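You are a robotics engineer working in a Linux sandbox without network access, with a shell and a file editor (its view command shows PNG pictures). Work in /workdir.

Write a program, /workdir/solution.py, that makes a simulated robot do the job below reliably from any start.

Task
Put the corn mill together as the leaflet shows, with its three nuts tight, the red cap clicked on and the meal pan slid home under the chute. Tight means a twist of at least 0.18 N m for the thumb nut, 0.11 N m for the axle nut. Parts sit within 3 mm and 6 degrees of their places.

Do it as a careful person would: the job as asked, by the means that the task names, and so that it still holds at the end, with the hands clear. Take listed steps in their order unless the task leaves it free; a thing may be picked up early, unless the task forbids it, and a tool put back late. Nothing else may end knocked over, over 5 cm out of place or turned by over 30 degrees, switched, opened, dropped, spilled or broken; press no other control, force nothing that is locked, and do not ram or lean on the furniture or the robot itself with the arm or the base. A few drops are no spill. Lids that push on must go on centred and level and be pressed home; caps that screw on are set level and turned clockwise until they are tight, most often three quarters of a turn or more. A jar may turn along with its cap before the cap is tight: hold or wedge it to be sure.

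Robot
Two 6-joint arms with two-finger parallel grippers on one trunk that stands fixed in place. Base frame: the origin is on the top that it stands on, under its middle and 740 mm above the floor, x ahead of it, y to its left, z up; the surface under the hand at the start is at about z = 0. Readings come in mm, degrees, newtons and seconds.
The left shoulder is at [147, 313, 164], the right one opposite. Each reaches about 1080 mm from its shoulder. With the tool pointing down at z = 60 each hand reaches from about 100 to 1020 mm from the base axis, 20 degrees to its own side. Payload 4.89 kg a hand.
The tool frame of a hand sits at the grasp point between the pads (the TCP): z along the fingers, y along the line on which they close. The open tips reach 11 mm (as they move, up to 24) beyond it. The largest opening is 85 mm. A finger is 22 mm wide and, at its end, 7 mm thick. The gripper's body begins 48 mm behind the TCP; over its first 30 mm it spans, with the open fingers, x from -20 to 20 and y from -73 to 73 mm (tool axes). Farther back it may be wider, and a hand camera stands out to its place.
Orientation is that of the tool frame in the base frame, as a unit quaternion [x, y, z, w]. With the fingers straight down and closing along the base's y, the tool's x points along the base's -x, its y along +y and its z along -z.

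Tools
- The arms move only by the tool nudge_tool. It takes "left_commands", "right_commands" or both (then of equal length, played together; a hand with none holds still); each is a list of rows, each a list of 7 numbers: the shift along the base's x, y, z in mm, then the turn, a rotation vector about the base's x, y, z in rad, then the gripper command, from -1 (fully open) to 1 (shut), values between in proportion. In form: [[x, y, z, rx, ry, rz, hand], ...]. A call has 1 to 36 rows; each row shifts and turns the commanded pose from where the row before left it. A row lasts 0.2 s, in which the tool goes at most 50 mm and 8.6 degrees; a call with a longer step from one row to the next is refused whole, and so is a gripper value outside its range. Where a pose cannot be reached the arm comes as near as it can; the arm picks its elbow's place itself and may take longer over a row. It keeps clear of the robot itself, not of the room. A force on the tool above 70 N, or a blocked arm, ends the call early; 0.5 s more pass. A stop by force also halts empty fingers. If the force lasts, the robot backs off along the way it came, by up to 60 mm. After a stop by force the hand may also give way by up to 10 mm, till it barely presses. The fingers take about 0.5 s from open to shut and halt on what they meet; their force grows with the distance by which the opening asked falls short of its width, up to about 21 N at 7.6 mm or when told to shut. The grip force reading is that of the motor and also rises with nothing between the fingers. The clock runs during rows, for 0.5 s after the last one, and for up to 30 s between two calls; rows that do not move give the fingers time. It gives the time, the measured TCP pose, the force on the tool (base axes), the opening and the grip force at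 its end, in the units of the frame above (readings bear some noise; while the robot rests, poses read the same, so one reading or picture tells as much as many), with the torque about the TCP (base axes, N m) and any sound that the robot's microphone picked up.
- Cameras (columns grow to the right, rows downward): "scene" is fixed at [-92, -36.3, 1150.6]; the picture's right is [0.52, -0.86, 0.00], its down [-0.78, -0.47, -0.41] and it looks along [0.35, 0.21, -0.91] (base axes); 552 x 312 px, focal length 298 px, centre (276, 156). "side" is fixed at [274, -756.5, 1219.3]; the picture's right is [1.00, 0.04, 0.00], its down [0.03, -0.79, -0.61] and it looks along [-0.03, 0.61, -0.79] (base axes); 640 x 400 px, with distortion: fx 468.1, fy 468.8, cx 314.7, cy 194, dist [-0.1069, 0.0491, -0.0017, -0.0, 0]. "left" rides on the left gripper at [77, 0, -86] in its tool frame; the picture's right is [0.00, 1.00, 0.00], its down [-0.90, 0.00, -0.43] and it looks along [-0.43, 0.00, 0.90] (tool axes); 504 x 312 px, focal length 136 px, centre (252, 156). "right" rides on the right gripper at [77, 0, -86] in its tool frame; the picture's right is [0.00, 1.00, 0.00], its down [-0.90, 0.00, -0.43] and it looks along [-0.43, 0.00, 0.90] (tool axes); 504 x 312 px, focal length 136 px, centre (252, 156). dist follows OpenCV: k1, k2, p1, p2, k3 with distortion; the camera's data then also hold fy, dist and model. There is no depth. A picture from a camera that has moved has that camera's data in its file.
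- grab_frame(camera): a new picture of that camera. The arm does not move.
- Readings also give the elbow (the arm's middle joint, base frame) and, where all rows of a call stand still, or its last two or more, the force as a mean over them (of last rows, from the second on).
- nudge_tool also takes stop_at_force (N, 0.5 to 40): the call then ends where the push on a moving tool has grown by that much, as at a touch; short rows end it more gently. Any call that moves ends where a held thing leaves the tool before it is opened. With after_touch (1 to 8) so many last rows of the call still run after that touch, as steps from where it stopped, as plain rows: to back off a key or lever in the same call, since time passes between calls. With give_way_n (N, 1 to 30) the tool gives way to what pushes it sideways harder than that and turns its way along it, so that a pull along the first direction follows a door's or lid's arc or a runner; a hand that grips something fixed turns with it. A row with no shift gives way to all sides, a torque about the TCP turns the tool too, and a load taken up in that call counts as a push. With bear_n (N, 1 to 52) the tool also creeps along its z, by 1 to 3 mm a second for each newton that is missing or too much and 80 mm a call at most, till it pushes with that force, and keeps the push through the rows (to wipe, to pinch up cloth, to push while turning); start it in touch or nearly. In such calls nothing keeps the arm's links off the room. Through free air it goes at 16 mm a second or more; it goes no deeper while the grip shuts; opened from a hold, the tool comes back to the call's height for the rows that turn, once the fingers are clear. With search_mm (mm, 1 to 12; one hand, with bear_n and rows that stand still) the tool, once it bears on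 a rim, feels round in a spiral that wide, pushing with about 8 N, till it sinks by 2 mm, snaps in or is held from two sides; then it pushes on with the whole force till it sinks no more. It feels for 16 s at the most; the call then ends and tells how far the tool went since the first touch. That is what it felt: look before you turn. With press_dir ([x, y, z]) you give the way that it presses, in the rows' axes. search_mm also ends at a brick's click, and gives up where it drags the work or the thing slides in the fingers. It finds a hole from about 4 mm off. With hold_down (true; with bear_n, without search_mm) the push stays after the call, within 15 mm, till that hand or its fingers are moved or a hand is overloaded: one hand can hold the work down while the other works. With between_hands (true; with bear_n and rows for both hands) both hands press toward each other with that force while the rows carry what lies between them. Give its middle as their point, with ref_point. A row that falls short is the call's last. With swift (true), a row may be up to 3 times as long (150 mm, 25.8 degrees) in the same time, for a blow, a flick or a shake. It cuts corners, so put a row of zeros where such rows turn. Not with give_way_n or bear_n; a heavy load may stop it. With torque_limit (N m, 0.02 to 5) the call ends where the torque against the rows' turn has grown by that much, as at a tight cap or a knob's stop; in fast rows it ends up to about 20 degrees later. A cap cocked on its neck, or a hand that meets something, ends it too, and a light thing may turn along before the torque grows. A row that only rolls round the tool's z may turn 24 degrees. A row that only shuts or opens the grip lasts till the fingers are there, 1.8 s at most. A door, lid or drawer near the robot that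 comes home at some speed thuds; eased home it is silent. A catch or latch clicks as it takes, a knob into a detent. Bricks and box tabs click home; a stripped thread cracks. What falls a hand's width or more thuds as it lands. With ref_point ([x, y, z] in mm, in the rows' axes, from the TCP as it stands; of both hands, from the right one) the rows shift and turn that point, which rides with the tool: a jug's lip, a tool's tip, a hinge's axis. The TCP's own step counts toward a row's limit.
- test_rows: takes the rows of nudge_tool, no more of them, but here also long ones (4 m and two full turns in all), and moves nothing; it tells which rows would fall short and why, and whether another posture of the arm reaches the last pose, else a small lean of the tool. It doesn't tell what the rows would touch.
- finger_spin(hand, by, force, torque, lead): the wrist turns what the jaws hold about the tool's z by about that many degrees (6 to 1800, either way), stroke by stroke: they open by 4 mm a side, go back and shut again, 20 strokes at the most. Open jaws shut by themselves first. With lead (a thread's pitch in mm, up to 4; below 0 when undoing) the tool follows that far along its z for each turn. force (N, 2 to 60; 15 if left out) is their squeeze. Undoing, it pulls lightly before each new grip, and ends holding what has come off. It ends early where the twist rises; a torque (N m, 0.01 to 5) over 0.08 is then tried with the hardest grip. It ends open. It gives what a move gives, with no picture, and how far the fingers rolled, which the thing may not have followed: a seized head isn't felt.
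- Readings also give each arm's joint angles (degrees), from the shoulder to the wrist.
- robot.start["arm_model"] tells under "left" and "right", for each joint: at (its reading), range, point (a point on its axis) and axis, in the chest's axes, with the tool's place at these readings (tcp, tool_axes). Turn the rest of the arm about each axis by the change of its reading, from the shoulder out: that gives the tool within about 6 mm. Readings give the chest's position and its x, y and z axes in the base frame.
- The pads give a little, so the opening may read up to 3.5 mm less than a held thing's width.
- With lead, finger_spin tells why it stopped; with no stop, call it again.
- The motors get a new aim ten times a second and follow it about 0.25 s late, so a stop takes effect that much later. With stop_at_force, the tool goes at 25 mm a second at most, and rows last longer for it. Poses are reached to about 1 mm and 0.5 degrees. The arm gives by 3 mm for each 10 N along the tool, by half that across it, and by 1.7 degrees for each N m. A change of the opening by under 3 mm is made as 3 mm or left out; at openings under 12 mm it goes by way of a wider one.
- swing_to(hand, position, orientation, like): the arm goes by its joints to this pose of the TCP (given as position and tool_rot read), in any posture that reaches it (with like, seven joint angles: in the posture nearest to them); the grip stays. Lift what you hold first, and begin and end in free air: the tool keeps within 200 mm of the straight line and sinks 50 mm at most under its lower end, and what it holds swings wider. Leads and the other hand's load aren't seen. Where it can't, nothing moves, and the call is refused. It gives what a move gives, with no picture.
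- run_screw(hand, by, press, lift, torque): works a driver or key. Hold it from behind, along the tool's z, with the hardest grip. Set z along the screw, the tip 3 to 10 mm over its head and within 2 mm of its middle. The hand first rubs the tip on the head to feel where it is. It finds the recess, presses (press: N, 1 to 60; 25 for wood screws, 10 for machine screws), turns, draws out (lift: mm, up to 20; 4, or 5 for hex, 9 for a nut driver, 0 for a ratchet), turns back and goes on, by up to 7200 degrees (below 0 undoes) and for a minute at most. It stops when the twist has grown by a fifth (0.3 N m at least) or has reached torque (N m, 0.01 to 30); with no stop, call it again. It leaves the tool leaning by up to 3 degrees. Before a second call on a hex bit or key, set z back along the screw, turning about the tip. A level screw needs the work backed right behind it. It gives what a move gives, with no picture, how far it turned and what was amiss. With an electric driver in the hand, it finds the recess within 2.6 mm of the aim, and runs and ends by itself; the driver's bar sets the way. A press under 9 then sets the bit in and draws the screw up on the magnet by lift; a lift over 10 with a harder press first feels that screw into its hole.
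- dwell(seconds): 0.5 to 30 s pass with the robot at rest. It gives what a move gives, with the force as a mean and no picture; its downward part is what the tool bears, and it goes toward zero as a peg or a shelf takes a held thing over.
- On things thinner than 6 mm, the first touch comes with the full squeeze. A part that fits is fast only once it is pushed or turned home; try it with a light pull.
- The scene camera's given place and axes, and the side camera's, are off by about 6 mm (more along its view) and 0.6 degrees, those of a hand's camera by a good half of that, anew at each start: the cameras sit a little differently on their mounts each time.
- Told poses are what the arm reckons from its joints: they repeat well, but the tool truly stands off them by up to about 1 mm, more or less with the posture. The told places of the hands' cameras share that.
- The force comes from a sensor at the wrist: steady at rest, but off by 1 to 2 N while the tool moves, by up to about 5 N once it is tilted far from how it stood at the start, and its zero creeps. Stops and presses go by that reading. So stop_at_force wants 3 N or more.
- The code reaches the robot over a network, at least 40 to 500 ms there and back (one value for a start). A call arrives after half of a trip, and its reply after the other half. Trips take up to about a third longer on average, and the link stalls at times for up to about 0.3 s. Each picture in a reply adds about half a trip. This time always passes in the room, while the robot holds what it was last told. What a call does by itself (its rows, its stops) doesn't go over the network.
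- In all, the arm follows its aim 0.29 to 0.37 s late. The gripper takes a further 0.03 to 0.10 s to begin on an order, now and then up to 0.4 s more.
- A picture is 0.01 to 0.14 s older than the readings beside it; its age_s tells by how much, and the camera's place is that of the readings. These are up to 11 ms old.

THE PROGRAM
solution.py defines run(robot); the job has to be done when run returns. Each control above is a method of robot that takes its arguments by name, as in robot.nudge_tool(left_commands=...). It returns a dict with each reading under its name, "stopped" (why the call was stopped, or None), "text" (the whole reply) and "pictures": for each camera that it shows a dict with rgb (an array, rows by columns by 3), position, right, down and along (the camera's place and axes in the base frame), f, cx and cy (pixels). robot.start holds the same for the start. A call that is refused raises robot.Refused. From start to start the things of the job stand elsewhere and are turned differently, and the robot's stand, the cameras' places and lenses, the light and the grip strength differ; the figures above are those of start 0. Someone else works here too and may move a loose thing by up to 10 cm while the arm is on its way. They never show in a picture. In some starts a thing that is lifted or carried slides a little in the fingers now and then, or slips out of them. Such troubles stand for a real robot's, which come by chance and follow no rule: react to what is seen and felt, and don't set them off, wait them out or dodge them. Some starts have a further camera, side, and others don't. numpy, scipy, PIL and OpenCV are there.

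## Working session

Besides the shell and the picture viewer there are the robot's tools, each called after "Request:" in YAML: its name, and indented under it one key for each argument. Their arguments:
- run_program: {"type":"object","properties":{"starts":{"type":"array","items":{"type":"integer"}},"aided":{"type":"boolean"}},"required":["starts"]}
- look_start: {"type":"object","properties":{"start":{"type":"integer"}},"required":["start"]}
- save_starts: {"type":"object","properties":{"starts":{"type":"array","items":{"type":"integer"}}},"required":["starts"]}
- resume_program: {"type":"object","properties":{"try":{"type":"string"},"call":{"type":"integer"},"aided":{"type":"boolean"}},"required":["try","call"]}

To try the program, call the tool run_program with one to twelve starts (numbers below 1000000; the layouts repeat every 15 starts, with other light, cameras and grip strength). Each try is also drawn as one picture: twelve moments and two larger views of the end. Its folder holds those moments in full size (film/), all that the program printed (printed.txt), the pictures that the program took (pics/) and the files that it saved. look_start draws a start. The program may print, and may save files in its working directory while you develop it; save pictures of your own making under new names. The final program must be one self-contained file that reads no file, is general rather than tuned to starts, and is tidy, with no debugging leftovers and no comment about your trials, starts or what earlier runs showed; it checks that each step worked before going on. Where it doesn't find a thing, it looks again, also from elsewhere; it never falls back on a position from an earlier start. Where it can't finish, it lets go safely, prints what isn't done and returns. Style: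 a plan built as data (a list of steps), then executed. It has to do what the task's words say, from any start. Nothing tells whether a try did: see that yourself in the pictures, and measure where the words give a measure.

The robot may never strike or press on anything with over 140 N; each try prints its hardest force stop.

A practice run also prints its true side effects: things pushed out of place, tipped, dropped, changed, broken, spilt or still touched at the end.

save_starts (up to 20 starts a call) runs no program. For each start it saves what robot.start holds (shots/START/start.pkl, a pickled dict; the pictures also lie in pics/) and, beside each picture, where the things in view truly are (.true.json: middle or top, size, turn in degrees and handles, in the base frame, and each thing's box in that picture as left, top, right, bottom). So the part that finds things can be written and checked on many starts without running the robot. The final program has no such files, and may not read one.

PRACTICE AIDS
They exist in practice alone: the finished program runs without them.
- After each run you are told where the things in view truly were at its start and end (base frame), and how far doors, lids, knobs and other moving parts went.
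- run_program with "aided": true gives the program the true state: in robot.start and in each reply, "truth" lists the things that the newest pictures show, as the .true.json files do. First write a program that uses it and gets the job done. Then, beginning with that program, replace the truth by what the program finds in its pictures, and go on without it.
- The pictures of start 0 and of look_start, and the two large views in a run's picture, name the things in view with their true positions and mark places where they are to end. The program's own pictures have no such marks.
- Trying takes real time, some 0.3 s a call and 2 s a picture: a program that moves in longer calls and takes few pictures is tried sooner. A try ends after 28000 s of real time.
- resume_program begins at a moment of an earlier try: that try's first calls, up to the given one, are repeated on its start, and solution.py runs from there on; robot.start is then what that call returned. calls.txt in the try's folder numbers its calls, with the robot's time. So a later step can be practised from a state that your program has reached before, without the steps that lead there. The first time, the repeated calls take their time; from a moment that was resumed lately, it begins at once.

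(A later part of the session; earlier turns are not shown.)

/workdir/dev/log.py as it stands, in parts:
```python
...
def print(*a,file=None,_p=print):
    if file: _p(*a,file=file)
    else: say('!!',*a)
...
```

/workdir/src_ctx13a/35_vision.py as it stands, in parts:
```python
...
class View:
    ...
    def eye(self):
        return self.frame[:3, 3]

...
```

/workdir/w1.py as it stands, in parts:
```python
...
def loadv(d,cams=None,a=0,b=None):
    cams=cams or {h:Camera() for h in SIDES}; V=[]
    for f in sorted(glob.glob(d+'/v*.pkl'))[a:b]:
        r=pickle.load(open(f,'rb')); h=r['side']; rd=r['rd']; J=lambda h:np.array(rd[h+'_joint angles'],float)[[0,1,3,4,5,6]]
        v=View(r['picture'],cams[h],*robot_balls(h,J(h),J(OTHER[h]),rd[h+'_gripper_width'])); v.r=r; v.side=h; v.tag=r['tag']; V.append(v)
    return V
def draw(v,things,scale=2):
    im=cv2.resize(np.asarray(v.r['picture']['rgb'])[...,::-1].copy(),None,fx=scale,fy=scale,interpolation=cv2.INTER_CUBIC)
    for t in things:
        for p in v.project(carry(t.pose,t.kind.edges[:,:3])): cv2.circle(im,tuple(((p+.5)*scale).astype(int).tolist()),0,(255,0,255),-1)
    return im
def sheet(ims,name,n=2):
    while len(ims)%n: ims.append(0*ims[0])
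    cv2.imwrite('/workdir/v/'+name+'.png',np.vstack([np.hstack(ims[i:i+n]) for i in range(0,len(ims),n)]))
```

Request:
run_program:
  starts: [172,176,178,179,180,181,182,183,184,185,186,187]
  aided: true

```text
start 172: the program ran to its end; ended at 1022 s after 539 calls; force stops 0; side effects: none; picture: runs/044_start172/film.png
truly, at the start (base frame, mm): thrust ring middle [313.0, 11.0, 4.0], turned 72.0 degrees; square drive sleeve middle [202.0, -264.0, 50.0], turned -13.0 degrees; cone burr middle [101.0, 235.0, 12.0], turned 109.0 degrees; feed worm middle [225.0, 203.0, 19.0], turned 47.0 degrees; burr ring middle [334.0, 192.0, 6.0], turned -89.0 degrees; corn hopper middle [407.0, -373.0, 28.0], turned 157.0 degrees; stud spacer middle [308.0, -243.0, 4.0], turned 39.0 degrees; stud spacer middle [487.0, -108.0, 4.0], turned 122.0 degrees; spacing collar middle [202.0, 78.0, 8.0], turned -164.0 degrees; mill crank middle [482.0, 228.0, 29.0], turned -106.0 degrees; crank grip middle [442.0, -24.0, 20.0], turned 178.0 degrees; meal pan middle [322.0, -514.0, 16.0], turned -8.0 degrees; thumb nut middle [176.0, -328.0, 8.0], turned -41.0 degrees; thumb nut middle [169.0, -400.0, 8.0], turned -102.0 degrees; grip cap middle [400.0, -124.0, 7.0], turned -21.0 degrees; axle nut middle [133.0, -9.0, 10.0], turned -101.0 degrees
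truly, at the end (base frame, mm): thrust ring middle [310.0, -120.0, 67.0], turned 61.0 degrees; square drive sleeve middle [309.0, -120.0, 121.0], turned 0.0 degrees; cone burr middle [309.0, -120.0, 86.0], turned 91.0 degrees; feed worm middle [309.0, -120.0, 117.0], turned 0.0 degrees; burr ring middle [309.0, -120.0, 86.0], turned -90.0 degrees; corn hopper middle [310.0, -120.0, 120.0], turned -90.0 degrees; stud spacer middle [310.0, -208.0, 101.0], turned 39.0 degrees; stud spacer middle [310.0, -32.0, 101.0], turned 136.0 degrees; spacing collar middle [309.0, -120.0, 144.0], turned -180.0 degrees; mill crank middle [326.0, -120.0, 181.0], turned 0.0 degrees; crank grip middle [409.0, -120.0, 182.0], turned 163.0 degrees; meal pan middle [237.0, -119.0, 26.0], turned 90.0 degrees; thumb nut middle [310.0, -32.0, 112.0], turned -102.0 degrees; thumb nut middle [310.0, -208.0, 112.0], turned -74.0 degrees; grip cap middle [409.0, -119.0, 209.0], turned -51.0 degrees; axle nut middle [310.0, -120.0, 183.0], turned -144.0 degrees

start 176: the program ran to its end; ended at 1000 s after 524 calls; force stops 0; side effects: none; picture: runs/044_start176/film.png
truly, at the start (base frame, mm): thrust ring middle [120.0, 42.0, 4.0], turned 175.0 degrees; square drive sleeve middle [444.0, 106.0, 50.0], turned -129.0 degrees; cone burr middle [276.0, 108.0, 12.0], turned -166.0 degrees; feed worm middle [309.0, 485.0, 19.0], turned 14.0 degrees; burr ring middle [322.0, 271.0, 6.0], turned -83.0 degrees; corn hopper middle [448.0, -380.0, 28.0], turned 127.0 degrees; stud spacer middle [156.0, -124.0, 4.0], turned -80.0 degrees; stud spacer middle [184.0, 42.0, 4.0], turned -86.0 degrees; spacing collar middle [204.0, 201.0, 8.0], turned -5.0 degrees;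 mill crank middle [507.0, 351.0, 29.0], turned 84.0 degrees; crank grip middle [78.0, -82.0, 20.0], turned 56.0 degrees; meal pan middle [38.0, -181.0, 16.0], turned -129.0 degrees; thumb nut middle [451.0, 17.0, 8.0], turned -109.0 degrees; thumb nut middle [287.0, -469.0, 8.0], turned 58.0 degrees; grip cap middle [253.0, -169.0, 7.0], turned 52.0 degrees; axle nut middle [389.0, -223.0, 10.0], turned -145.0 degrees
truly, at the end (base frame, mm): thrust ring middle [310.0, -21.0, 67.0], turned 138.0 degrees; square drive sleeve middle [310.0, -20.0, 121.0], turned -179.0 degrees; cone burr middle [310.0, -20.0, 86.0], turned -179.0 degrees; feed worm middle [310.0, -20.0, 117.0], turned -88.0 degrees; burr ring middle [310.0, -19.0, 86.0], turned 90.0 degrees; corn hopper middle [310.0, -21.0, 120.0], turned -90.0 degrees; stud spacer middle [310.0, 67.0, 101.0], turned -80.0 degrees; spacing collar middle [309.0, -20.0, 144.0], turned 1.0 degrees; mill crank middle [326.0, -20.0, 181.0], turned 1.0 degrees; crank grip middle [409.0, -19.0, 182.0], turned 89.0 degrees; meal pan middle [237.0, -19.0, 26.0], turned -90.0 degrees; thumb nut middle [310.0, 68.0, 112.0], turned -171.0 degrees; thumb nut middle [310.0, -108.0, 112.0], turned 65.0 degrees; grip cap middle [409.0, -19.0, 209.0], turned 68.0 degrees; axle nut middle [310.0, -20.0, 183.0], turned -145.0 degrees; cactus middle [660.0, 800.0, 81.0], turned -50.0 degrees

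start 178: the program ran to its end; ended at 1044 s after 502 calls; force stops 0; side effects: none; picture: runs/044_start178/film.png
truly, at the start (base frame, mm): thrust ring middle [159.0, 6.0, 4.0], turned -155.0 degrees; square drive sleeve middle [150.0, 112.0, 50.0], turned 104.0 degrees; cone burr middle [554.0, 317.0, 12.0], turned -49.0 degrees; feed worm middle [121.0, 264.0, 19.0], turned 7.0 degrees; burr ring middle [342.0, 270.0, 6.0], turned -94.0 degrees; corn hopper middle [439.0, -397.0, 28.0], turned -105.0 degrees; stud spacer middle [210.0, -199.0, 4.0], turned 22.0 degrees; stud spacer middle [289.0, 114.0, 4.0], turned -18.0 degrees; spacing collar middle [367.0, 473.0, 8.0], turned -131.0 degrees; mill crank middle [477.0, 308.0, 29.0], turned -88.0 degrees; crank grip middle [183.0, -310.0, 20.0], turned -131.0 degrees; meal pan middle [56.0, -205.0, 16.0], turned -83.0 degrees; thumb nut middle [452.0, 24.0, 8.0], turned -1.0 degrees; thumb nut middle [405.0, -58.0, 8.0], turned 157.0 degrees; grip cap middle [404.0, -161.0, 7.0], turned -76.0 degrees; axle nut middle [368.0, 107.0, 10.0], turned 14.0 degrees
truly, at the end (base frame, mm): thrust ring middle [310.0, -20.0, 67.0], turned -124.0 degrees; square drive sleeve middle [309.0, -20.0, 121.0], turned 90.0 degrees; cone burr middle [309.0, -20.0, 86.0], turned -89.0 degrees; feed worm middle [309.0, -20.0, 117.0], turned 0.0 degrees; burr ring middle [310.0, -19.0, 86.0], turned -90.0 degrees; corn hopper middle [310.0, -20.0, 120.0], turned -90.0 degrees; stud spacer middle [309.0, 69.0, 101.0], turned 53.0 degrees; spacing collar middle [309.0, -20.0, 144.0], turned 180.0 degrees; mill crank middle [326.0, -21.0, 181.0], turned 0.0 degrees; crank grip middle [409.0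, -21.0, 182.0], turned -118.0 degrees; meal pan middle [237.0, -20.0, 26.0], turned -89.0 degrees; thumb nut middle [310.0, 68.0, 112.0], turned -61.0 degrees; thumb nut middle [310.0, -108.0, 112.0], turned 116.0 degrees; grip cap middle [409.0, -21.0, 209.0], turned -62.0 degrees; axle nut middle [310.0, -20.0, 183.0], turned -60.0 degrees; cactus middle [660.0, 800.0, 81.0], turned -50.0 degrees

start 179: the program ran to its end; ended at 949 s after 493 calls; force stops 0; side effects: none; picture: runs/044_start179/film.png
truly, at the start (base frame, mm): thrust ring middle [144.0, -22.0, 4.0], turned 157.0 degrees; square drive sleeve middle [445.0, 110.0, 50.0], turned 84.0 degrees; cone burr middle [444.0, 17.0, 12.0], turned 25.0 degrees; feed worm middle [449.0, 203.0, 19.0], turned -36.0 degrees; burr ring middle [253.0, 133.0, 6.0], turned 3.0 degrees; corn hopper middle [482.0, -406.0, 28.0], turned 17.0 degrees; stud spacer middle [134.0, -104.0, 4.0], turned 95.0 degrees; stud spacer middle [242.0, -206.0, 4.0], turned 164.0 degrees; spacing collar middle [106.0, 172.0, 8.0], turned 72.0 degrees; mill crank middle [491.0, 301.0, 29.0], turned 172.0 degrees; crank grip middle [277.0, -338.0, 20.0], turned -119.0 degrees; meal pan middle [302.0, -534.0, 16.0], turned -153.0 degrees; thumb nut middle [392.0, -230.0, 8.0], turned 7.0 degrees; thumb nut middle [428.0, -134.0, 8.0], turned 136.0 degrees; grip cap middle [192.0, -336.0, 7.0], turned -129.0 degrees; axle nut middle [155.0, -149.0, 10.0], turned -176.0 degrees
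truly, at the end (base frame, mm): thrust ring middle [310.0, -71.0, 67.0], turned 142.0 degrees; square drive sleeve middle [310.0, -70.0, 121.0], turned 91.0 degrees; cone burr middle [309.0, -70.0, 86.0], turned 2.0 degrees; feed worm middle [309.0, -70.0, 117.0], turned -89.0 degrees; burr ring middle [310.0, -71.0, 86.0], turned 90.0 degrees; corn hopper middle [309.0, -69.0, 120.0], turned 90.0 degrees; stud spacer middle [310.0, 18.0, 101.0], turned 81.0 degrees; stud spacer middle [309.0, -157.0, 101.0], turned 89.0 degrees; spacing collar middle [309.0, -71.0, 144.0], turned 1.0 degrees; mill crank middle [326.0, -70.0, 181.0], turned 0.0 degrees; crank grip middle [409.0, -70.0, 182.0], turned -88.0 degrees; meal pan middle [237.0, -70.0, 26.0], turned -90.0 degrees; thumb nut middle [310.0, -158.0, 112.0], turned 12.0 degrees; thumb nut middle [310.0, 18.0, 112.0], turned 31.0 degrees; grip cap middle [409.0, -71.0, 209.0], turned 170.0 degrees; axle nut middle [310.0, -70.0, 183.0], turned -177.0 degrees

start 180: the program ran to its end; ended at 832 s after 302 calls; force stops 0; side effects: none; picture: runs/044_start180/film.png
truly, at the start (base frame, mm): thrust ring middle [404.0, 208.0, 4.0], turned 159.0 degrees; square drive sleeve middle [405.0, 29.0, 50.0], turned -20.0 degrees; cone burr middle [42.0, 580.0, 12.0], turned -32.0 degrees; feed worm middle [92.0, 226.0, 19.0], turned -26.0 degrees; burr ring middle [253.0, 459.0, 6.0], turned -106.0 degrees; corn hopper middle [494.0, -139.0, 28.0], turned -166.0 degrees; stud spacer middle [99.0, 91.0, 4.0], turned -108.0 degrees; stud spacer middle [183.0, 0.0, 4.0], turned 69.0 degrees; spacing collar middle [191.0, 292.0, 8.0], turned -46.0 degrees; mill crank middle [442.0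, 479.0, 29.0], turned 18.0 degrees; crank grip middle [78.0, -215.0, 20.0], turned -32.0 degrees; meal pan middle [280.0, -275.0, 16.0], turned 132.0 degrees; thumb nut middle [264.0, 299.0, 8.0], turned -78.0 degrees; thumb nut middle [169.0, -255.0, 8.0], turned -39.0 degrees; grip cap middle [270.0, 2.0, 7.0], turned 57.0 degrees; axle nut middle [367.0, 115.0, 10.0], turned 155.0 degrees
truly, at the end (base frame, mm): thrust ring middle [260.0, 129.0, 67.0], turned 168.0 degrees; square drive sleeve middle [260.0, 129.0, 121.0], turned -9.0 degrees; cone burr middle [265.0, 169.0, 92.0], turned 74.0 degrees; feed worm middle [92.0, 226.0, 19.0], turned -26.0 degrees; burr ring middle [253.0, 459.0, 6.0], turned -106.0 degrees; corn hopper middle [494.0, -139.0, 28.0], turned -166.0 degrees; stud spacer middle [99.0, 91.0, 4.0], turned -108.0 degrees; stud spacer middle [183.0, 0.0, 4.0], turned 69.0 degrees; spacing collar middle [191.0, 292.0, 8.0], turned -46.0 degrees; mill crank middle [442.0, 479.0, 29.0], turned 18.0 degrees; crank grip middle [78.0, -215.0, 20.0], turned -32.0 degrees; meal pan middle [188.0, 130.0, 26.0], turned 90.0 degrees; thumb nut middle [264.0, 299.0, 8.0], turned -78.0 degrees; thumb nut middle [169.0, -255.0, 8.0], turned -39.0 degrees; grip cap middle [270.0, 2.0, 7.0], turned 57.0 degrees; axle nut middle [367.0, 115.0, 10.0], turned 155.0 degrees

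start 181: the program ran to its end; ended at 33 s after 8 calls; force stops 0; side effects: none; picture: runs/044_start181/film.png
truly, at the start (base frame, mm): thrust ring middle [348.0, -9.0, 4.0], turned 116.0 degrees; square drive sleeve middle [460.0, -26.0, 50.0], turned 17.0 degrees; cone burr middle [593.0, 155.0, 12.0], turned 94.0 degrees; feed worm middle [159.0, 337.0, 19.0], turned -38.0 degrees; burr ring middle [303.0, 145.0, 6.0], turned 103.0 degrees; corn hopper middle [331.0, -397.0, 28.0], turned -95.0 degrees; stud spacer middle [444.0, -382.0, 4.0], turned 139.0 degrees; stud spacer middle [434.0, -286.0, 4.0], turned 150.0 degrees; spacing collar middle [94.0, -14.0, 8.0], turned -170.0 degrees; mill crank middle [522.0, 163.0, 29.0], turned -88.0 degrees; crank grip middle [381.0, -249.0, 20.0], turned 77.0 degrees; meal pan middle [183.0, -311.0, 16.0], turned -82.0 degrees; thumb nut middle [130.0, -224.0, 8.0], turned 133.0 degrees; thumb nut middle [108.0, -109.0, 8.0], turned 125.0 degrees; grip cap middle [251.0, -224.0, 7.0], turned -15.0 degrees; axle nut middle [442.0, -168.0, 10.0], turned 111.0 degrees
truly, at the end (base frame, mm): thrust ring middle [348.0, -9.0, 4.0], turned 116.0 degrees; square drive sleeve middle [460.0, -26.0, 50.0], turned 17.0 degrees; cone burr middle [593.0, 155.0, 12.0], turned 94.0 degrees; feed worm middle [159.0, 337.0, 19.0], turned -38.0 degrees; burr ring middle [303.0, 145.0, 6.0], turned 103.0 degrees; corn hopper middle [331.0, -397.0, 28.0], turned -95.0 degrees; stud spacer middle [444.0, -382.0, 4.0], turned 139.0 degrees; stud spacer middle [434.0, -286.0, 4.0], turned 150.0 degrees; spacing collar middle [94.0, -14.0, 8.0], turned -170.0 degrees; mill crank middle [522.0, 163.0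, 29.0], turned -88.0 degrees; crank grip middle [381.0, -249.0, 20.0], turned 77.0 degrees; meal pan middle [183.0, -311.0, 16.0], turned -82.0 degrees; thumb nut middle [130.0, -224.0, 8.0], turned 133.0 degrees; thumb nut middle [108.0, -109.0, 8.0], turned 125.0 degrees; grip cap middle [251.0, -224.0, 7.0], turned -15.0 degrees; axle nut middle [442.0, -168.0, 10.0], turned 111.0 degrees

start 182: the program ran to its end; ended at 1156 s after 621 calls; force stops 0; side effects: none; picture: runs/044_start182/film.png
truly, at the start (base frame, mm): thrust ring middle [79.0, 92.0, 4.0], turned 160.0 degrees; square drive sleeve middle [584.0, 249.0, 50.0], turned 98.0 degrees; cone burr middle [214.0, 437.0, 12.0], turned 10.0 degrees; feed worm middle [427.0, 98.0, 19.0], turned -50.0 degrees; burr ring middle [290.0, 253.0, 6.0], turned -99.0 degrees; corn hopper middle [502.0, -354.0, 28.0], turned 18.0 degrees; stud spacer middle [470.0, -27.0, 4.0], turned 62.0 degrees; stud spacer middle [187.0, 49.0, 4.0], turned -72.0 degrees; spacing collar middle [62.0, 273.0, 8.0], turned -126.0 degrees; mill crank middle [428.0, 299.0, 29.0], turned -94.0 degrees; crank grip middle [203.0, -193.0, 20.0], turned 79.0 degrees; meal pan middle [222.0, -367.0, 16.0], turned 138.0 degrees; thumb nut middle [316.0, -142.0, 8.0], turned -72.0 degrees; thumb nut middle [119.0, -261.0, 8.0], turned -157.0 degrees; grip cap middle [322.0, -206.0, 7.0], turned -51.0 degrees; axle nut middle [123.0, -53.0, 10.0], turned 89.0 degrees
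truly, at the end (base frame, mm): square drive sleeve middle [310.0, -20.0, 121.0], turned 89.0 degrees; cone burr middle [310.0, -20.0, 86.0], turned 0.0 degrees; feed worm middle [309.0, -19.0, 117.0], turned -91.0 degrees; burr ring middle [309.0, -20.0, 86.0], turned -90.0 degrees; corn hopper middle [310.0, -20.0, 120.0], turned 90.0 degrees; stud spacer middle [311.0, 68.0, 101.0], turned 126.0 degrees; spacing collar middle [309.0, -19.0, 144.0], turned 179.0 degrees; mill crank middle [326.0, -20.0, 181.0], turned -1.0 degrees; crank grip middle [409.0, -20.0, 182.0], turned 107.0 degrees; meal pan middle [237.0, -20.0, 26.0], turned -90.0 degrees; thumb nut middle [310.0, -108.0, 112.0], turned -53.0 degrees; thumb nut middle [310.0, 68.0, 112.0], turned 142.0 degrees; grip cap middle [409.0, -20.0, 209.0], turned -21.0 degrees; axle nut middle [310.0, -20.0, 183.0], turned 105.0 degrees; cactus middle [660.0, 800.0, 81.0], turned -50.0 degrees

start 183: the program ran to its end; ended at 1163 s after 546 calls; force stops 0; side effects: none; picture: runs/044_start183/film.png
truly, at the start (base frame, mm): thrust ring middle [239.0, 228.0, 4.0], turned -117.0 degrees; square drive sleeve middle [538.0, 159.0, 50.0], turned 65.0 degrees; cone burr middle [127.0, -49.0, 12.0], turned 47.0 degrees; feed worm middle [498.0, 87.0, 19.0], turned 140.0 degrees; burr ring middle [320.0, 94.0, 6.0], turned 22.0 degrees; corn hopper middle [461.0, -480.0, 28.0], turned -15.0 degrees; stud spacer middle [500.0, -158.0, 4.0], turned -71.0 degrees; stud spacer middle [349.0, -238.0, 4.0], turned -167.0 degrees; spacing collar middle [145.0, 214.0, 8.0], turned -160.0 degrees; mill crank middle [397.0, 339.0, 29.0], turned -168.0 degrees; crank grip middle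 [142.0, -276.0, 20.0], turned 40.0 degrees; meal pan middle [227.0, -521.0, 16.0], turned -111.0 degrees; thumb nut middle [455.0, -264.0, 8.0], turned 172.0 degrees; thumb nut middle [443.0, -120.0, 8.0], turned 85.0 degrees; grip cap middle [322.0, -434.0, 7.0], turned 25.0 degrees; axle nut middle [281.0, -293.0, 10.0], turned 108.0 degrees
truly, at the end (base frame, mm): thrust ring middle [310.0, -120.0, 67.0], turned -141.0 degrees; square drive sleeve middle [310.0, -120.0, 121.0], turned 0.0 degrees; cone burr middle [309.0, -120.0, 86.0], turned 0.0 degrees; feed worm middle [310.0, -120.0, 117.0], turned 90.0 degrees; burr ring middle [310.0, -119.0, 86.0], turned 90.0 degrees; corn hopper middle [309.0, -120.0, 120.0], turned 90.0 degrees; stud spacer middle [311.0, -33.0, 101.0], turned -12.0 degrees; stud spacer middle [310.0, -208.0, 101.0], turned 119.0 degrees; spacing collar middle [309.0, -120.0, 144.0], turned 180.0 degrees; mill crank middle [326.0, -120.0, 181.0], turned 0.0 degrees; crank grip middle [409.0, -120.0, 182.0], turned 75.0 degrees; meal pan middle [237.0, -121.0, 26.0], turned 90.0 degrees; thumb nut middle [310.0, -208.0, 112.0], turned -154.0 degrees; thumb nut middle [310.0, -32.0, 112.0], turned 23.0 degrees; grip cap middle [409.0, -120.0, 209.0], turned 40.0 degrees; axle nut middle [310.0, -120.0, 183.0], turned 123.0 degrees

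start 184: the program ran to its end; ended at 1188 s after 596 calls; force stops 0; side effects: none; picture: runs/044_start184/film.png
truly, at the start (base frame, mm): thrust ring middle [480.0, 17.0, 4.0], turned -143.0 degrees; square drive sleeve middle [381.0, 364.0, 50.0], turned 155.0 degrees; cone burr middle [96.0, 250.0, 12.0], turned 165.0 degrees; feed worm middle [381.0, 208.0, 19.0], turned -122.0 degrees; burr ring middle [172.0, 547.0, 6.0], turned -174.0 degrees; corn hopper middle [442.0, -308.0, 28.0], turned -109.0 degrees; stud spacer middle [280.0, 233.0, 4.0], turned -26.0 degrees; stud spacer middle [415.0, -89.0, 4.0], turned 42.0 degrees; spacing collar middle [326.0, 305.0, 8.0], turned -73.0 degrees; mill crank middle [502.0, 408.0, 29.0], turned 38.0 degrees; crank grip middle [252.0, -121.0, 20.0], turned 177.0 degrees; meal pan middle [331.0, -90.0, 16.0], turned -133.0 degrees; thumb nut middle [453.0, 253.0, 8.0], turned -52.0 degrees; thumb nut middle [145.0, -338.0, 8.0], turned 39.0 degrees; grip cap middle [460.0, -47.0, 7.0], turned -19.0 degrees; axle nut middle [421.0, 22.0, 10.0], turned 108.0 degrees
truly, at the end (base frame, mm): thrust ring middle [309.0, 80.0, 67.0], turned -128.0 degrees; square drive sleeve middle [309.0, 80.0, 121.0], turned 92.0 degrees; cone burr middle [309.0, 80.0, 86.0], turned -178.0 degrees; feed worm middle [309.0, 80.0, 117.0], turned -88.0 degrees; burr ring middle [310.0, 79.0, 86.0], turned 90.0 degrees; corn hopper middle [310.0, 79.0, 120.0], turned 90.0 degrees; stud spacer middle [310.0, -7.0, 101.0], turned -12.0 degrees; stud spacer middle [309.0, 168.0, 101.0], turned 57.0 degrees; spacing collar middle [309.0, 80.0, 144.0], turned -89.0 degrees; mill crank middle [326.0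, 80.0, 181.0], turned 0.0 degrees; crank grip middle [409.0, 81.0, 182.0], turned -148.0 degrees; meal pan middle [237.0, 80.0, 26.0], turned -90.0 degrees; thumb nut middle [310.0, 168.0, 112.0], turned 172.0 degrees; thumb nut middle [310.0, -8.0, 112.0], turned 73.0 degrees; grip cap middle [409.0, 81.0, 209.0], turned -7.0 degrees; axle nut middle [310.0, 80.0, 183.0], turned 76.0 degrees

start 185: the program ran to its end; ended at 1053 s after 538 calls; force stops 0; side effects: none; picture: runs/044_start185/film.png
truly, at the start (base frame, mm): thrust ring middle [443.0, 100.0, 4.0], turned 95.0 degrees; square drive sleeve middle [106.0, 49.0, 50.0], turned -101.0 degrees; cone burr middle [378.0, 135.0, 12.0], turned 24.0 degrees; feed worm middle [531.0, 235.0, 19.0], turned -11.0 degrees; burr ring middle [362.0, 240.0, 6.0], turned -1.0 degrees; corn hopper middle [428.0, -421.0, 28.0], turned -110.0 degrees; stud spacer middle [222.0, -159.0, 4.0], turned -109.0 degrees; stud spacer middle [506.0, -97.0, 4.0], turned 112.0 degrees; spacing collar middle [163.0, 328.0, 8.0], turned -37.0 degrees; mill crank middle [298.0, 409.0, 29.0], turned 156.0 degrees; crank grip middle [284.0, -167.0, 20.0], turned -38.0 degrees; meal pan middle [262.0, -403.0, 16.0], turned -34.0 degrees; thumb nut middle [148.0, 116.0, 8.0], turned 117.0 degrees; thumb nut middle [82.0, -157.0, 8.0], turned -60.0 degrees; grip cap middle [330.0, -213.0, 7.0], turned 161.0 degrees; axle nut middle [121.0, -8.0, 10.0], turned -30.0 degrees
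truly, at the end (base frame, mm): thrust ring middle [310.0, -21.0, 67.0], turned 31.0 degrees; square drive sleeve middle [310.0, -20.0, 121.0], turned -91.0 degrees; cone burr middle [310.0, -20.0, 86.0], turned -1.0 degrees; feed worm middle [310.0, -20.0, 117.0], turned -1.0 degrees; burr ring middle [310.0, -20.0, 86.0], turned -90.0 degrees; corn hopper middle [310.0, -21.0, 120.0], turned 90.0 degrees; stud spacer middle [311.0, -109.0, 101.0], turned -63.0 degrees; stud spacer middle [311.0, 67.0, 101.0], turned 171.0 degrees; spacing collar middle [310.0, -20.0, 144.0], turned -90.0 degrees; mill crank middle [327.0, -20.0, 181.0], turned 0.0 degrees; crank grip middle [409.0, -20.0, 182.0], turned 14.0 degrees; meal pan middle [237.0, -20.0, 26.0], turned 90.0 degrees; thumb nut middle [310.0, 68.0, 112.0], turned 22.0 degrees; thumb nut middle [310.0, -108.0, 112.0], turned -86.0 degrees; grip cap middle [410.0, -20.0, 209.0], turned 177.0 degrees; axle nut middle [310.0, -20.0, 183.0], turned -45.0 degrees

start 186: the program ran to its end; ended at 930 s after 441 calls; force stops 0; side effects: none; picture: runs/044_start186/film.png
truly, at the start (base frame, mm): thrust ring middle [415.0, 114.0, 4.0], turned -153.0 degrees; square drive sleeve middle [437.0, 223.0, 50.0], turned -107.0 degrees; cone burr middle [89.0, 181.0, 12.0], turned 97.0 degrees; feed worm middle [149.0, 290.0, 19.0], turned -174.0 degrees; burr ring middle [325.0, 327.0, 6.0], turned -86.0 degrees; corn hopper middle [387.0, -380.0, 28.0], turned 92.0 degrees; stud spacer middle [29.0, -176.0, 4.0], turned -3.0 degrees; stud spacer middle [466.0, -39.0, 4.0], turned 138.0 degrees; spacing collar middle [469.0, 136.0, 8.0], turned -106.0 degrees; mill crank middle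 [535.0, 330.0, 29.0], turned 60.0 degrees; crank grip middle [280.0, -261.0, 20.0], turned 42.0 degrees; meal pan middle [177.0, -498.0, 16.0], turned 49.0 degrees; thumb nut middle [60.0, -299.0, 8.0], turned -138.0 degrees; thumb nut middle [372.0, -199.0, 8.0], turned -67.0 degrees; grip cap middle [470.0, -157.0, 7.0], turned 164.0 degrees; axle nut middle [260.0, -139.0, 10.0], turned 82.0 degrees
truly, at the end (base frame, mm): thrust ring middle [310.0, -20.0, 67.0], turned 127.0 degrees; square drive sleeve middle [310.0, -21.0, 121.0], turned 180.0 degrees; cone burr middle [310.0, -21.0, 86.0], turned 93.0 degrees; feed worm middle [310.0, -20.0, 117.0], turned -179.0 degrees; burr ring middle [310.0, -19.0, 86.0], turned 90.0 degrees; corn hopper middle [311.0, -19.0, 120.0], turned -90.0 degrees; stud spacer middle [310.0, 68.0, 101.0], turned 26.0 degrees; stud spacer middle [477.0, -8.0, 10.0], turned 98.0 degrees; spacing collar middle [469.0, 136.0, 8.0], turned -106.0 degrees; mill crank middle [441.0, 291.0, 29.0], turned 45.0 degrees; crank grip middle [280.0, -261.0, 20.0], turned 42.0 degrees; meal pan middle [237.0, -19.0, 26.0], turned -90.0 degrees; thumb nut middle [372.0, -199.0, 8.0], turned -67.0 degrees; grip cap middle [470.0, -157.0, 7.0], turned 164.0 degrees; axle nut middle [260.0, -139.0, 10.0], turned 82.0 degrees; cactus middle [660.0, 800.0, 81.0], turned -50.0 degrees

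start 187: the program ran to its end; ended at 1187 s after 610 calls; force stops 0; side effects: none; picture: runs/044_start187/film.png
truly, at the start (base frame, mm): thrust ring middle [313.0, 11.0, 4.0], turned 72.0 degrees; square drive sleeve middle [202.0, -264.0, 50.0], turned -13.0 degrees; cone burr middle [101.0, 235.0, 12.0], turned 109.0 degrees; feed worm middle [225.0, 204.0, 19.0], turned 47.0 degrees; burr ring middle [334.0, 192.0, 6.0], turned -89.0 degrees; corn hopper middle [407.0, -373.0, 28.0], turned 157.0 degrees; stud spacer middle [308.0, -243.0, 4.0], turned 39.0 degrees; stud spacer middle [487.0, -108.0, 4.0], turned 122.0 degrees; spacing collar middle [202.0, 78.0, 8.0], turned -164.0 degrees; mill crank middle [482.0, 229.0, 29.0], turned -106.0 degrees; crank grip middle [442.0, -24.0, 20.0], turned 178.0 degrees; meal pan middle [322.0, -514.0, 16.0], turned -8.0 degrees; thumb nut middle [176.0, -328.0, 8.0], turned -41.0 degrees; thumb nut middle [170.0, -400.0, 8.0], turned -102.0 degrees; grip cap middle [400.0, -124.0, 7.0], turned -21.0 degrees; axle nut middle [133.0, -9.0, 10.0], turned -101.0 degrees
truly, at the end (base frame, mm): thrust ring middle [310.0, -120.0, 67.0], turned 31.0 degrees; square drive sleeve middle [310.0, -120.0, 121.0], turned -1.0 degrees; cone burr middle [310.0, -120.0, 86.0], turned 89.0 degrees; feed worm middle [310.0, -120.0, 117.0], turned -1.0 degrees; burr ring middle [310.0, -120.0, 86.0], turned -90.0 degrees; corn hopper middle [310.0, -121.0, 120.0], turned 90.0 degrees; stud spacer middle [310.0, -207.0, 101.0], turned 63.0 degrees; stud spacer middle [311.0, -32.0, 101.0], turned 136.0 degrees; spacing collar middle [310.0, -120.0, 144.0], turned 179.0 degrees; mill crank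 middle [327.0, -120.0, 181.0], turned -1.0 degrees; crank grip middle [410.0, -120.0, 182.0], turned 164.0 degrees; meal pan middle [237.0, -121.0, 26.0], turned -90.0 degrees; thumb nut middle [310.0, -32.0, 112.0], turned -149.0 degrees; thumb nut middle [310.0, -208.0, 112.0], turned -42.0 degrees; grip cap middle [410.0, -121.0, 209.0], turned -35.0 degrees; axle nut middle [310.0, -120.0, 183.0], turned -85.0 degrees
```

```bash
cd /workdir; for s in 172 176 178 179 182 183 184 185 187; do echo "== $s"; grep -E "!!|STOPPED|come_down|CRASH" runs/044_start$s/log.txt | cut -c1-220; done; echo; echo 181; cat runs/044_start181/log.txt; echo 180; cut -c1-240 runs/044_start180/log.txt
```

```text
== 172
[997]   STOPPED it fell short [ 410.  -116.6  236.2] [ 44.8  19.5  83.4 103.5  90.1 134.7] [-0.1 -1.3  0.3]
== 176
[977]   STOPPED it fell short [409.  -17.3 238.3] [ 37.6   8.9  96.3 105.   90.1 142.3] [-0.3 -0.1 -0.1]
== 178
[338] !! burr ring: the burr ring was not gripped
[1018]   STOPPED it fell short [410.2 -20.9 236.1] [ 37.8   9.4  96.1 105.5  90.1 128.1] [ 0.3 -0.7 -0.2]
== 179
[924]   STOPPED it fell short [411.  -69.6 235.6] [ 41.6  14.7  89.6 104.2  90.2 -33.2] [-0.7 -0.2 -0.8]
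== 182
[179] !! meal pan: the pan does not slide home
[1136]   STOPPED it fell short [409.4 -23.6 237. ] [ 38.    9.6  95.7 105.2  89.9 -51.7] [0.3 0.  0. ]
== 183
[1135]   STOPPED it fell short [ 410.3 -119.8  236.2] [ 45.   20.2  82.3 102.5  90.1  90.1] [0.4 1.  0.5]
== 184
[1162]   STOPPED it fell short [409.3  85.1 236. ] [ 27.8  -1.5 108.  106.6  90.1 117.7] [ 1.7  0.6 -0.6]
== 185
[1029]   STOPPED it fell short [410.4 -21.7 237.5] [ 37.9   9.5  95.9 105.4  90.1 -67.4] [ 0.2  0.  -0.1]
== 187
[129]   STOPPED stopped in row 6 (right hand): the held thing left the tool; the commanded pose is now the measured one [ 324.5 -497.2  148.4] [-45.7 -32.6 142.2 109.6  89.7  53.4] [ 0.3  1.  -0.3]
[129] !! meal pan: the meal pan did not come up with the hand
[201] !! thrust ring: the thrust ring was not gripped
[376]   STOPPED stopped in row 6 (right hand): the held thing left the tool; the commanded pose is now the measured one [335.9 130.6 149.8] [ 50.8  20.3  95.6 116.2  90.  -39.7] [-0.3  0.1  0.8]
[376] !! burr ring: the burr ring did not come up with the hand
[448]   STOPPED stopped in row 6 (right hand): the held thing left the tool; the commanded pose is now the measured one [ 341.3 -298.3  188.2] [ -2.4 -28.1 134.2 106.   90.1 -15.6] [ 0.3 -0.9  0.2]
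[448] !! corn hopper: the right arm did not arrive: stopped in row 6 (right hand): the held thing left the tool; the commanded pose is now the measured one
[1162]   STOPPED it fell short [ 411.3 -120.9  236.4] [ 23.5  -4.6 110.7 105.8  90.  -81.7] [-0.3  0.3 -0.8]

181
[32] !! Not done: meal pan, thrust ring, square drive sleeve, cone burr, feed worm, burr ring, corn hopper, stud spacer, stud spacer, thumb nut, thumb nut, spacing collar, mill crank, axle nut, crank grip, grip cap (the mill and its leaflet were not found)
[32] END
180
[93] prepared {'left': array([260.45, 130.48,  -0.26]), 'right': array([259.97, 129.34,  -0.31])} 16 []
[117] PICK meal pan [ 280. -276.] right lean 0 worth 13.4 park 45 call 49
[125]   lifted w 56.0 held [-0.09  0.   32.89] true-est [-1.4 -0.2  0.6] yaw -0.1 tilt 0/0.2
[130]   measured [-0.78 -0.16 -0.09] match 0.52 true-est [-0.1 -0.4  1.1] yaw -0.1 tilt 0/0.2
[136]   sink to 8.5 stop foot [-108.2    1.1   10.9] F [-0.2  0.   0.6] true-est [ 0.2 -0.4 -0.9] yaw -0.1 tilt 0/0.2 
[145] DONE meal pan (array([-72. ,   0.7,  10. ]), 90.0, 0) call 66
[150] PICK thrust ring [404. 208.] right lean 0 worth 12.3 park 45 call 69
[158]   lifted w 27.2 held [ 0.37  0.   26.53] true-est [ 0.5  0.3 -0.8] yaw 0.0 tilt 0/0.0
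[161]   measured [-0.28 -0.09 -0.02] match 0.55 true-est [ 0.4  0.2 -0.4] yaw 0.0 tilt 1/0.6
[171]   sink to 119.5 free foot [  0.3   0.2 120.2] F [ 0.  -0.4 -0.2] true-est [-0.2  0.4 -0.2] yaw 0.0 tilt 0/0.1 
[174] DONE thrust ring (array([ 0. ,  0.7, 63. ]), 172.0, 0) call 85
[178] PICK square drive sleeve [405.  29.] right lean 0 worth 14.5 park 45 call 88
[185]   lifted w 16.0 held [-0.05  0.   84.3 ] true-est [ 0.8  0.5 -0.2] yaw 0.3 tilt 0/0.4
[188]   measured [-0.31 -0.26  0.03] match 0.47 true-est [1.9 0.4 0.3] yaw -0.3 tilt 1/0.8
[196]   sink to 69.5 stop foot [  0.5   0.2 172.8] F [ 1.3  0.  -1.9] true-est [-0.4  0.5  0.2] yaw -0.2 tilt 0/0.1 
[207]   stay {'bear_n': 8, 'search_mm': 4} moved [  1.2   0.1 -80.1] z 177.0 F [ 0.5  0.  -2.6]  true-est [2.4 0.7 0.2] yaw -0.3 tilt 0/2.9 
[210]   sink to 69.5 stop foot [-2.5 -0.4 71.1] F [-0.4 -0.1 -1.8] true-est [ 2.6  1.  -0.1] yaw -0.3 tilt 1/3.0 
[212]   sink to 64.0 stop foot [-2.4 -0.4 71.2] F [-0.5 -0.4 -1.7] true-est [ 2.5  1.  -0.2] yaw -0.3 tilt 1/3.0 
[215] DONE square drive sleeve (array([-1. ,  0.7, 71. ]), 0.0, 0) call 107
[232] PICK cone burr [ 42. 580.] left lean 24 worth 12.1 park 10 call 111
[241]   lifted w 52.0 held [ 3.18  0.   25.24] true-est [-0.7  0.3  0.6] yaw 1.0 tilt 0/0.1
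[265] PICK cone burr [350. 340.] left lean 0 worth 12.6 park 10 call 128
[274]   lifted w 51.5 held [-0.37  0.   21.76] true-est [ 0.1 -0.4  0.5] yaw 0.1 tilt 0/0.3
[274]     SOUND heard: thud ['heard']
[276]   STOPPED stopped in row 8 (left hand): the held thing left the tool; the commanded pose is now the measured one [261.8 131.2 247.4] [ 32.6 -21.7 121.7  99.3  89.8 -87.5] [-0.1 -0.2  0.7]
[276] !! cone burr: the left arm did not arrive: stopped in row 8 (left hand): the held thing left the tool; the commanded pose is now the measured one
[458] SURVEY [('burr ring', array([254., 460.]), np.float64(0.82)), ('corn hopper', array([ 494., -139.]), np.float64(0.82)), ('mill crank', array([427., 475.]), np.float64(0.77)), ('spacing collar', array([191., 293.]), np.float64(0.85)), 
[630] SURVEY [('burr ring', array([254., 460.]), np.float64(0.83)), ('corn hopper', array([ 495., -139.]), np.float64(0.8)), ('mill crank', array([427., 474.]), np.float64(0.77)), ('stud spacer', array([99., 92.]), np.float64(0.82)), ('spac
[798] SURVEY [('burr ring', array([254., 459.]), np.float64(0.83)), ('corn hopper', array([ 494., -139.]), np.float64(0.8)), ('mill crank', array([427., 475.]), np.float64(0.79)), ('crank grip', array([  78., -216.]), np.float64(0.85)), ('s
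[798] !! Not done: cone burr, feed worm, burr ring, corn hopper, stud spacer, stud spacer, thumb nut, thumb nut, spacing collar, mill crank, axle nut, crank grip, grip cap (the cone burr was not found)
[832] END
```

```bash
cd /workdir; awk '/DONE corn hopper/{p=1} p' runs/044_start186/log.txt | cut -c1-420
```

```text
[403] DONE corn hopper (array([ 0.5,  1.4, 92. ]), -90.0, 0) call 203
[407] PICK stud spacer [466. -39.] right lean 0 worth 12.6 park 160 call 206
[413]   lifted w 19.5 held [ 0.25  0.   26.08] true-est [-0.1 -0.4  0. ] yaw 0.0 tilt 0/0.0
[413]     SOUND heard: thud ['heard']
[415]   STOPPED stopped in row 5 (right hand): the held thing left the tool; the commanded pose is now the measured one [378.7  29.8 197.6] [ 40.4   9.1 102.6 112.4  89.6 -43.3] [0.8 0.  0.7]
[415] !! stud spacer: the right arm did not arrive: stopped in row 5 (right hand): the held thing left the tool; the commanded pose is now the measured one
[463] PICK stud spacer [  29. -177.] left lean 0 worth 4.9 park 45 call 231
[470]   lifted w 19.5 held [-0.25  0.   24.87] true-est [ 0.3 -0.6 -0.1] yaw 0.0 tilt 0/0.0
[474]   measured [ 0.17 -0.12  0.01] match 0.28 true-est [-0.2  0.2  0.7] yaw 0.0 tilt 0/0.0
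[478]   sink to 95.5 stop foot [ 0.2 88.  97.3] F [ 0.7 -0.2  1.4] true-est [ 0.1 -0.6 -0.3] yaw 0.0 tilt 0/0.2 
[480]   sink to 90.0 stop foot [ 0.2 88.  97.3] F [ 0.7 -0.1  1.5] true-est [ 0.1 -0.6 -0.3] yaw 0.0 tilt 0/0.2 
[483] DONE stud spacer (array([-0.5, 88.4, 97. ]), 26.0, 0) call 245
[602] SURVEY [('mill crank', array([526., 316.]), np.float64(0.72)), ('spacing collar', array([470., 137.]), np.float64(0.81)), ('thumb nut', array([ 373., -200.]), np.float64(0.75)), ('thumb nut', array([  60., -300.]), np.float64(0.68)), ('crank grip', array([ 280., -261.]), np.float64(0.63)), ('fallen grip cap', array([ 470., -157.]), np.float64(0.58)), ('axle nut', array([ 259., -139.]), np.float64(0.52)), ('stud
[640] PICK mill crank [526. 316.] left lean 0 worth 13.5 park 10 call 296
[649]   lifted w 34.1 held [-0.48  0.   28.14] true-est [ 0.  -0.1 -0. ] yaw -0.3 tilt 0/0.0
[663] PICK stud spacer [563. 400.] left lean 0 worth 12.2 park 10 call 312
[663] !! stud spacer: the stud spacer is no longer where it was
[804] SURVEY [('mill crank', array([429., 280.]), np.float64(0.78)), ('spacing collar', array([470., 137.]), np.float64(0.8)), ('thumb nut', array([ 372., -199.]), np.float64(0.75)), ('thumb nut', array([  60., -300.]), np.float64(0.66)), ('crank grip', array([ 280., -261.]), np.float64(0.61)), ('fallen grip cap', array([ 469., -157.]), np.float64(0.56)), ('axle nut', array([ 260., -137.]), np.float64(0.48)), ('stud 
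[826] PICK stud spacer [475.  -8.] right lean 0 worth 12.5 park 45 call 374
[829] !! stud spacer: the stud spacer is not between the fingers
[836] PICK stud spacer [474.  -7.] right lean 0 worth 12.6 park 45 call 382
[836] !! stud spacer: the stud spacer is no longer where it was
[861] PICK stud spacer [479.  -8.] right lean 0 worth 12.7 park 45 call 396
[864] !! stud spacer: the stud spacer is not between the fingers
[878] PICK stud spacer [480.  -9.] left lean 0 worth 11.5 park 10 call 405
[881] !! stud spacer: the stud spacer is not between the fingers
[887] PICK stud spacer [479.  -9.] left lean 0 worth 12.8 park 10 call 413
[890] !! stud spacer: the stud spacer is not between the fingers
[898] PICK stud spacer [479.  -8.] left lean 0 worth 12.7 park 10 call 421
[898] !! stud spacer: the stud spacer has been moved
[904] PICK stud spacer [475.  -7.] left lean 0 worth 12.7 park 10 call 425
[904] !! stud spacer: the stud spacer has been moved
[913] PICK stud spacer [480. -13.] right lean 0 worth 11.6 park 10 call 430
[916] !! stud spacer: the stud spacer is not between the fingers
[922] PICK stud spacer [480. -13.] right lean 0 worth 12.6 park 10 call 438
[922] !! stud spacer: the stud spacer has been moved
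[922] !! Not done: stud spacer, thumb nut, thumb nut, spacing collar, mill crank, axle nut, crank grip, grip cap (the stud spacer could not be fitted)
[930] END
```

```bash
cd /workdir; for s in 176 179 184; do awk '/PICK grip cap/{p=1} p' runs/044_start$s/log.txt | tail -12| cut -c1-200; done; python - <<'EOF'
exec(open('/workdir/w1.py').read())
V=loadv('runs/044_start181'); print([(v.side,v.tag,v.eye.round()) for v in V])
sheet([draw(v,[],1) for v in V],'s181',3)
EOF
```

```text
[954] PICK grip cap [ 253. -168.] left lean 0 worth 14.3 park 10 call 497
[961]   lifted w 17.9 held [ 0.13  0.   27.72] true-est [ 0.6 -0.1 -0.8] yaw 0.0 tilt 0/0.0
[964]   measured [0.04 0.06 0.  ] match 0.43 true-est [ 0.8 -0.3 -0. ] yaw 0.0 tilt 0/0.4
[964]   pin [-0.05  1.87  0.  ] true-est [ 1.  -1.   0.1] yaw -0.1 tilt 0/0.0
[969]   sink to 203.5 free foot [ 99.5   2.1 203.9] F [-0.1  0.6  0. ] true-est [-0.  -0.7  0.1] yaw 0.0 tilt 0/0.3 
[971]   sink to 195.0 stop foot [100.3   2.3 200.5] F [2.  0.2 1.7] true-est [ 0.2 -1.   0.5] yaw 0.0 tilt 0/0.3 
[971]     SOUND heard: snap ['heard']
[973]   stay {'bear_n': 20} moved [ 1.4 -0.1 -6.2] z 222.0 F [ 4.9  0.2 13.4]  true-est [ 0.6 -0.8  2.7] yaw 0.0 tilt 0/0.3 heard: snap
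[977]   STOPPED it fell short [409.  -17.3 238.3] [ 37.6   8.9  96.3 105.   90.1 142.3] [-0.3 -0.1 -0.1]
[991]   centred true-est [ 0.  -0.9  0.1] yaw 0.9 tilt 0/0.0
[991] DONE grip cap (array([ 98.3,   1.8, 202. ]), 68.0, 0) call 521
[1000] END
[901] PICK grip cap [ 192. -337.] left lean 0 worth 11.3 park 160 call 467
[907]   lifted w 17.6 held [-0.41  0.   26.91] true-est [0.3 0.3 0.6] yaw 0.0 tilt 0/0.0
[913]   measured [-0.33  0.   -0.02] match 0.31 true-est [ 1.4 -0.2  0.1] yaw 0.0 tilt 0/0.1
[913]   pin [0.04 0.46 0.  ] true-est [-0.1  1.3  0.3] yaw 0.4 tilt 0/0.0
[917]   sink to 203.5 free foot [100.    0.8 203.7] F [-0.1 -0.1  0.1] true-est [-0.5  1.2  0.3] yaw 0.0 tilt 0/0.1 
[918]   sink to 195.0 stop foot [101.    0.7 200.4] F [-0.4  0.7  1.8] true-est [-0.5  1.3 -0.4] yaw 0.0 tilt 0/0.1 
[918]     SOUND heard: snap ['heard']
[920]   stay {'bear_n': 20} moved [ 1.1 -0.1 -4.2] z 223.1 F [ 2.8  0.3 18.4]  true-est [-0.8  1.4 -0.2] yaw 0.0 tilt 0/0.5 heard: snap
[924]   STOPPED it fell short [411.  -69.6 235.6] [ 41.6  14.7  89.6 104.2  90.2 -33.2] [-0.7 -0.2 -0.8]
[936]   centred true-est [-1.   1.   0.3] yaw -0.0 tilt 0/0.0
[936] DONE grip cap (array([ 98.9,  -0.7, 202. ]), 170.0, 0) call 490
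[948] END
[1135] PICK grip cap [459. -47.] left lean 0 worth 14.3 park 160 call 568
[1143]   lifted w 18.1 held [-0.16  0.   26.78] true-est [-0.2 -1.2 -0.2] yaw 0.0 tilt 1/0.0
[1146]   measured [-0.25 -0.04 -0.01] match 0.41 true-est [ 0.5 -0.5 -1. ] yaw 0.0 tilt 1/0.3
[1146]   pin [-0.31  6.06  0.  ] true-est [-0.1  0.4  0.8] yaw 0.5 tilt 0/0.0
[1154]   sink to 203.5 free foot [ 99.9   5.1 204.4] F [1.4 0.1 1. ] true-est [0.3 0.4 0.6] yaw 0.0 tilt 1/0.3 
[1156]   sink to 195.0 stop foot [100.4   5.3 199.1] F [2.2 0.  1.9] true-est [0.8 0.2 0.9] yaw 0.0 tilt 1/0.3 
[1156]     SOUND heard: snap ['heard']
[1158]   stay {'bear_n': 20} moved [ 1.2  0.  -3.9] z 222.0 F [ 4.1  0.8 18. ]  true-est [ 0.6 -0.8  0.8] yaw 0.0 tilt 1/0.3 heard: snap
[1162]   STOPPED it fell short [409.3  85.1 236. ] [ 27.8  -1.5 108.  106.6  90.1 117.7] [ 1.7  0.6 -0.6]
[1176]   centred true-est [-0.3  0.5  0.8] yaw 0.1 tilt 0/0.0
[1176] DONE grip cap (array([ 99.7,   0.7, 202. ]), -7.0, 0) call 593
[1188] END
[('left', 'start', array([464., 150., 417.])), ('right', 'start', array([ 398., -299.,  515.])), ('left', 'cal', array([329.,  -0., 471.])), ('left', 'cal', array([329., 250., 471.])), ('right', 'cal', array([ 330., -249.,  470.]))]
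```

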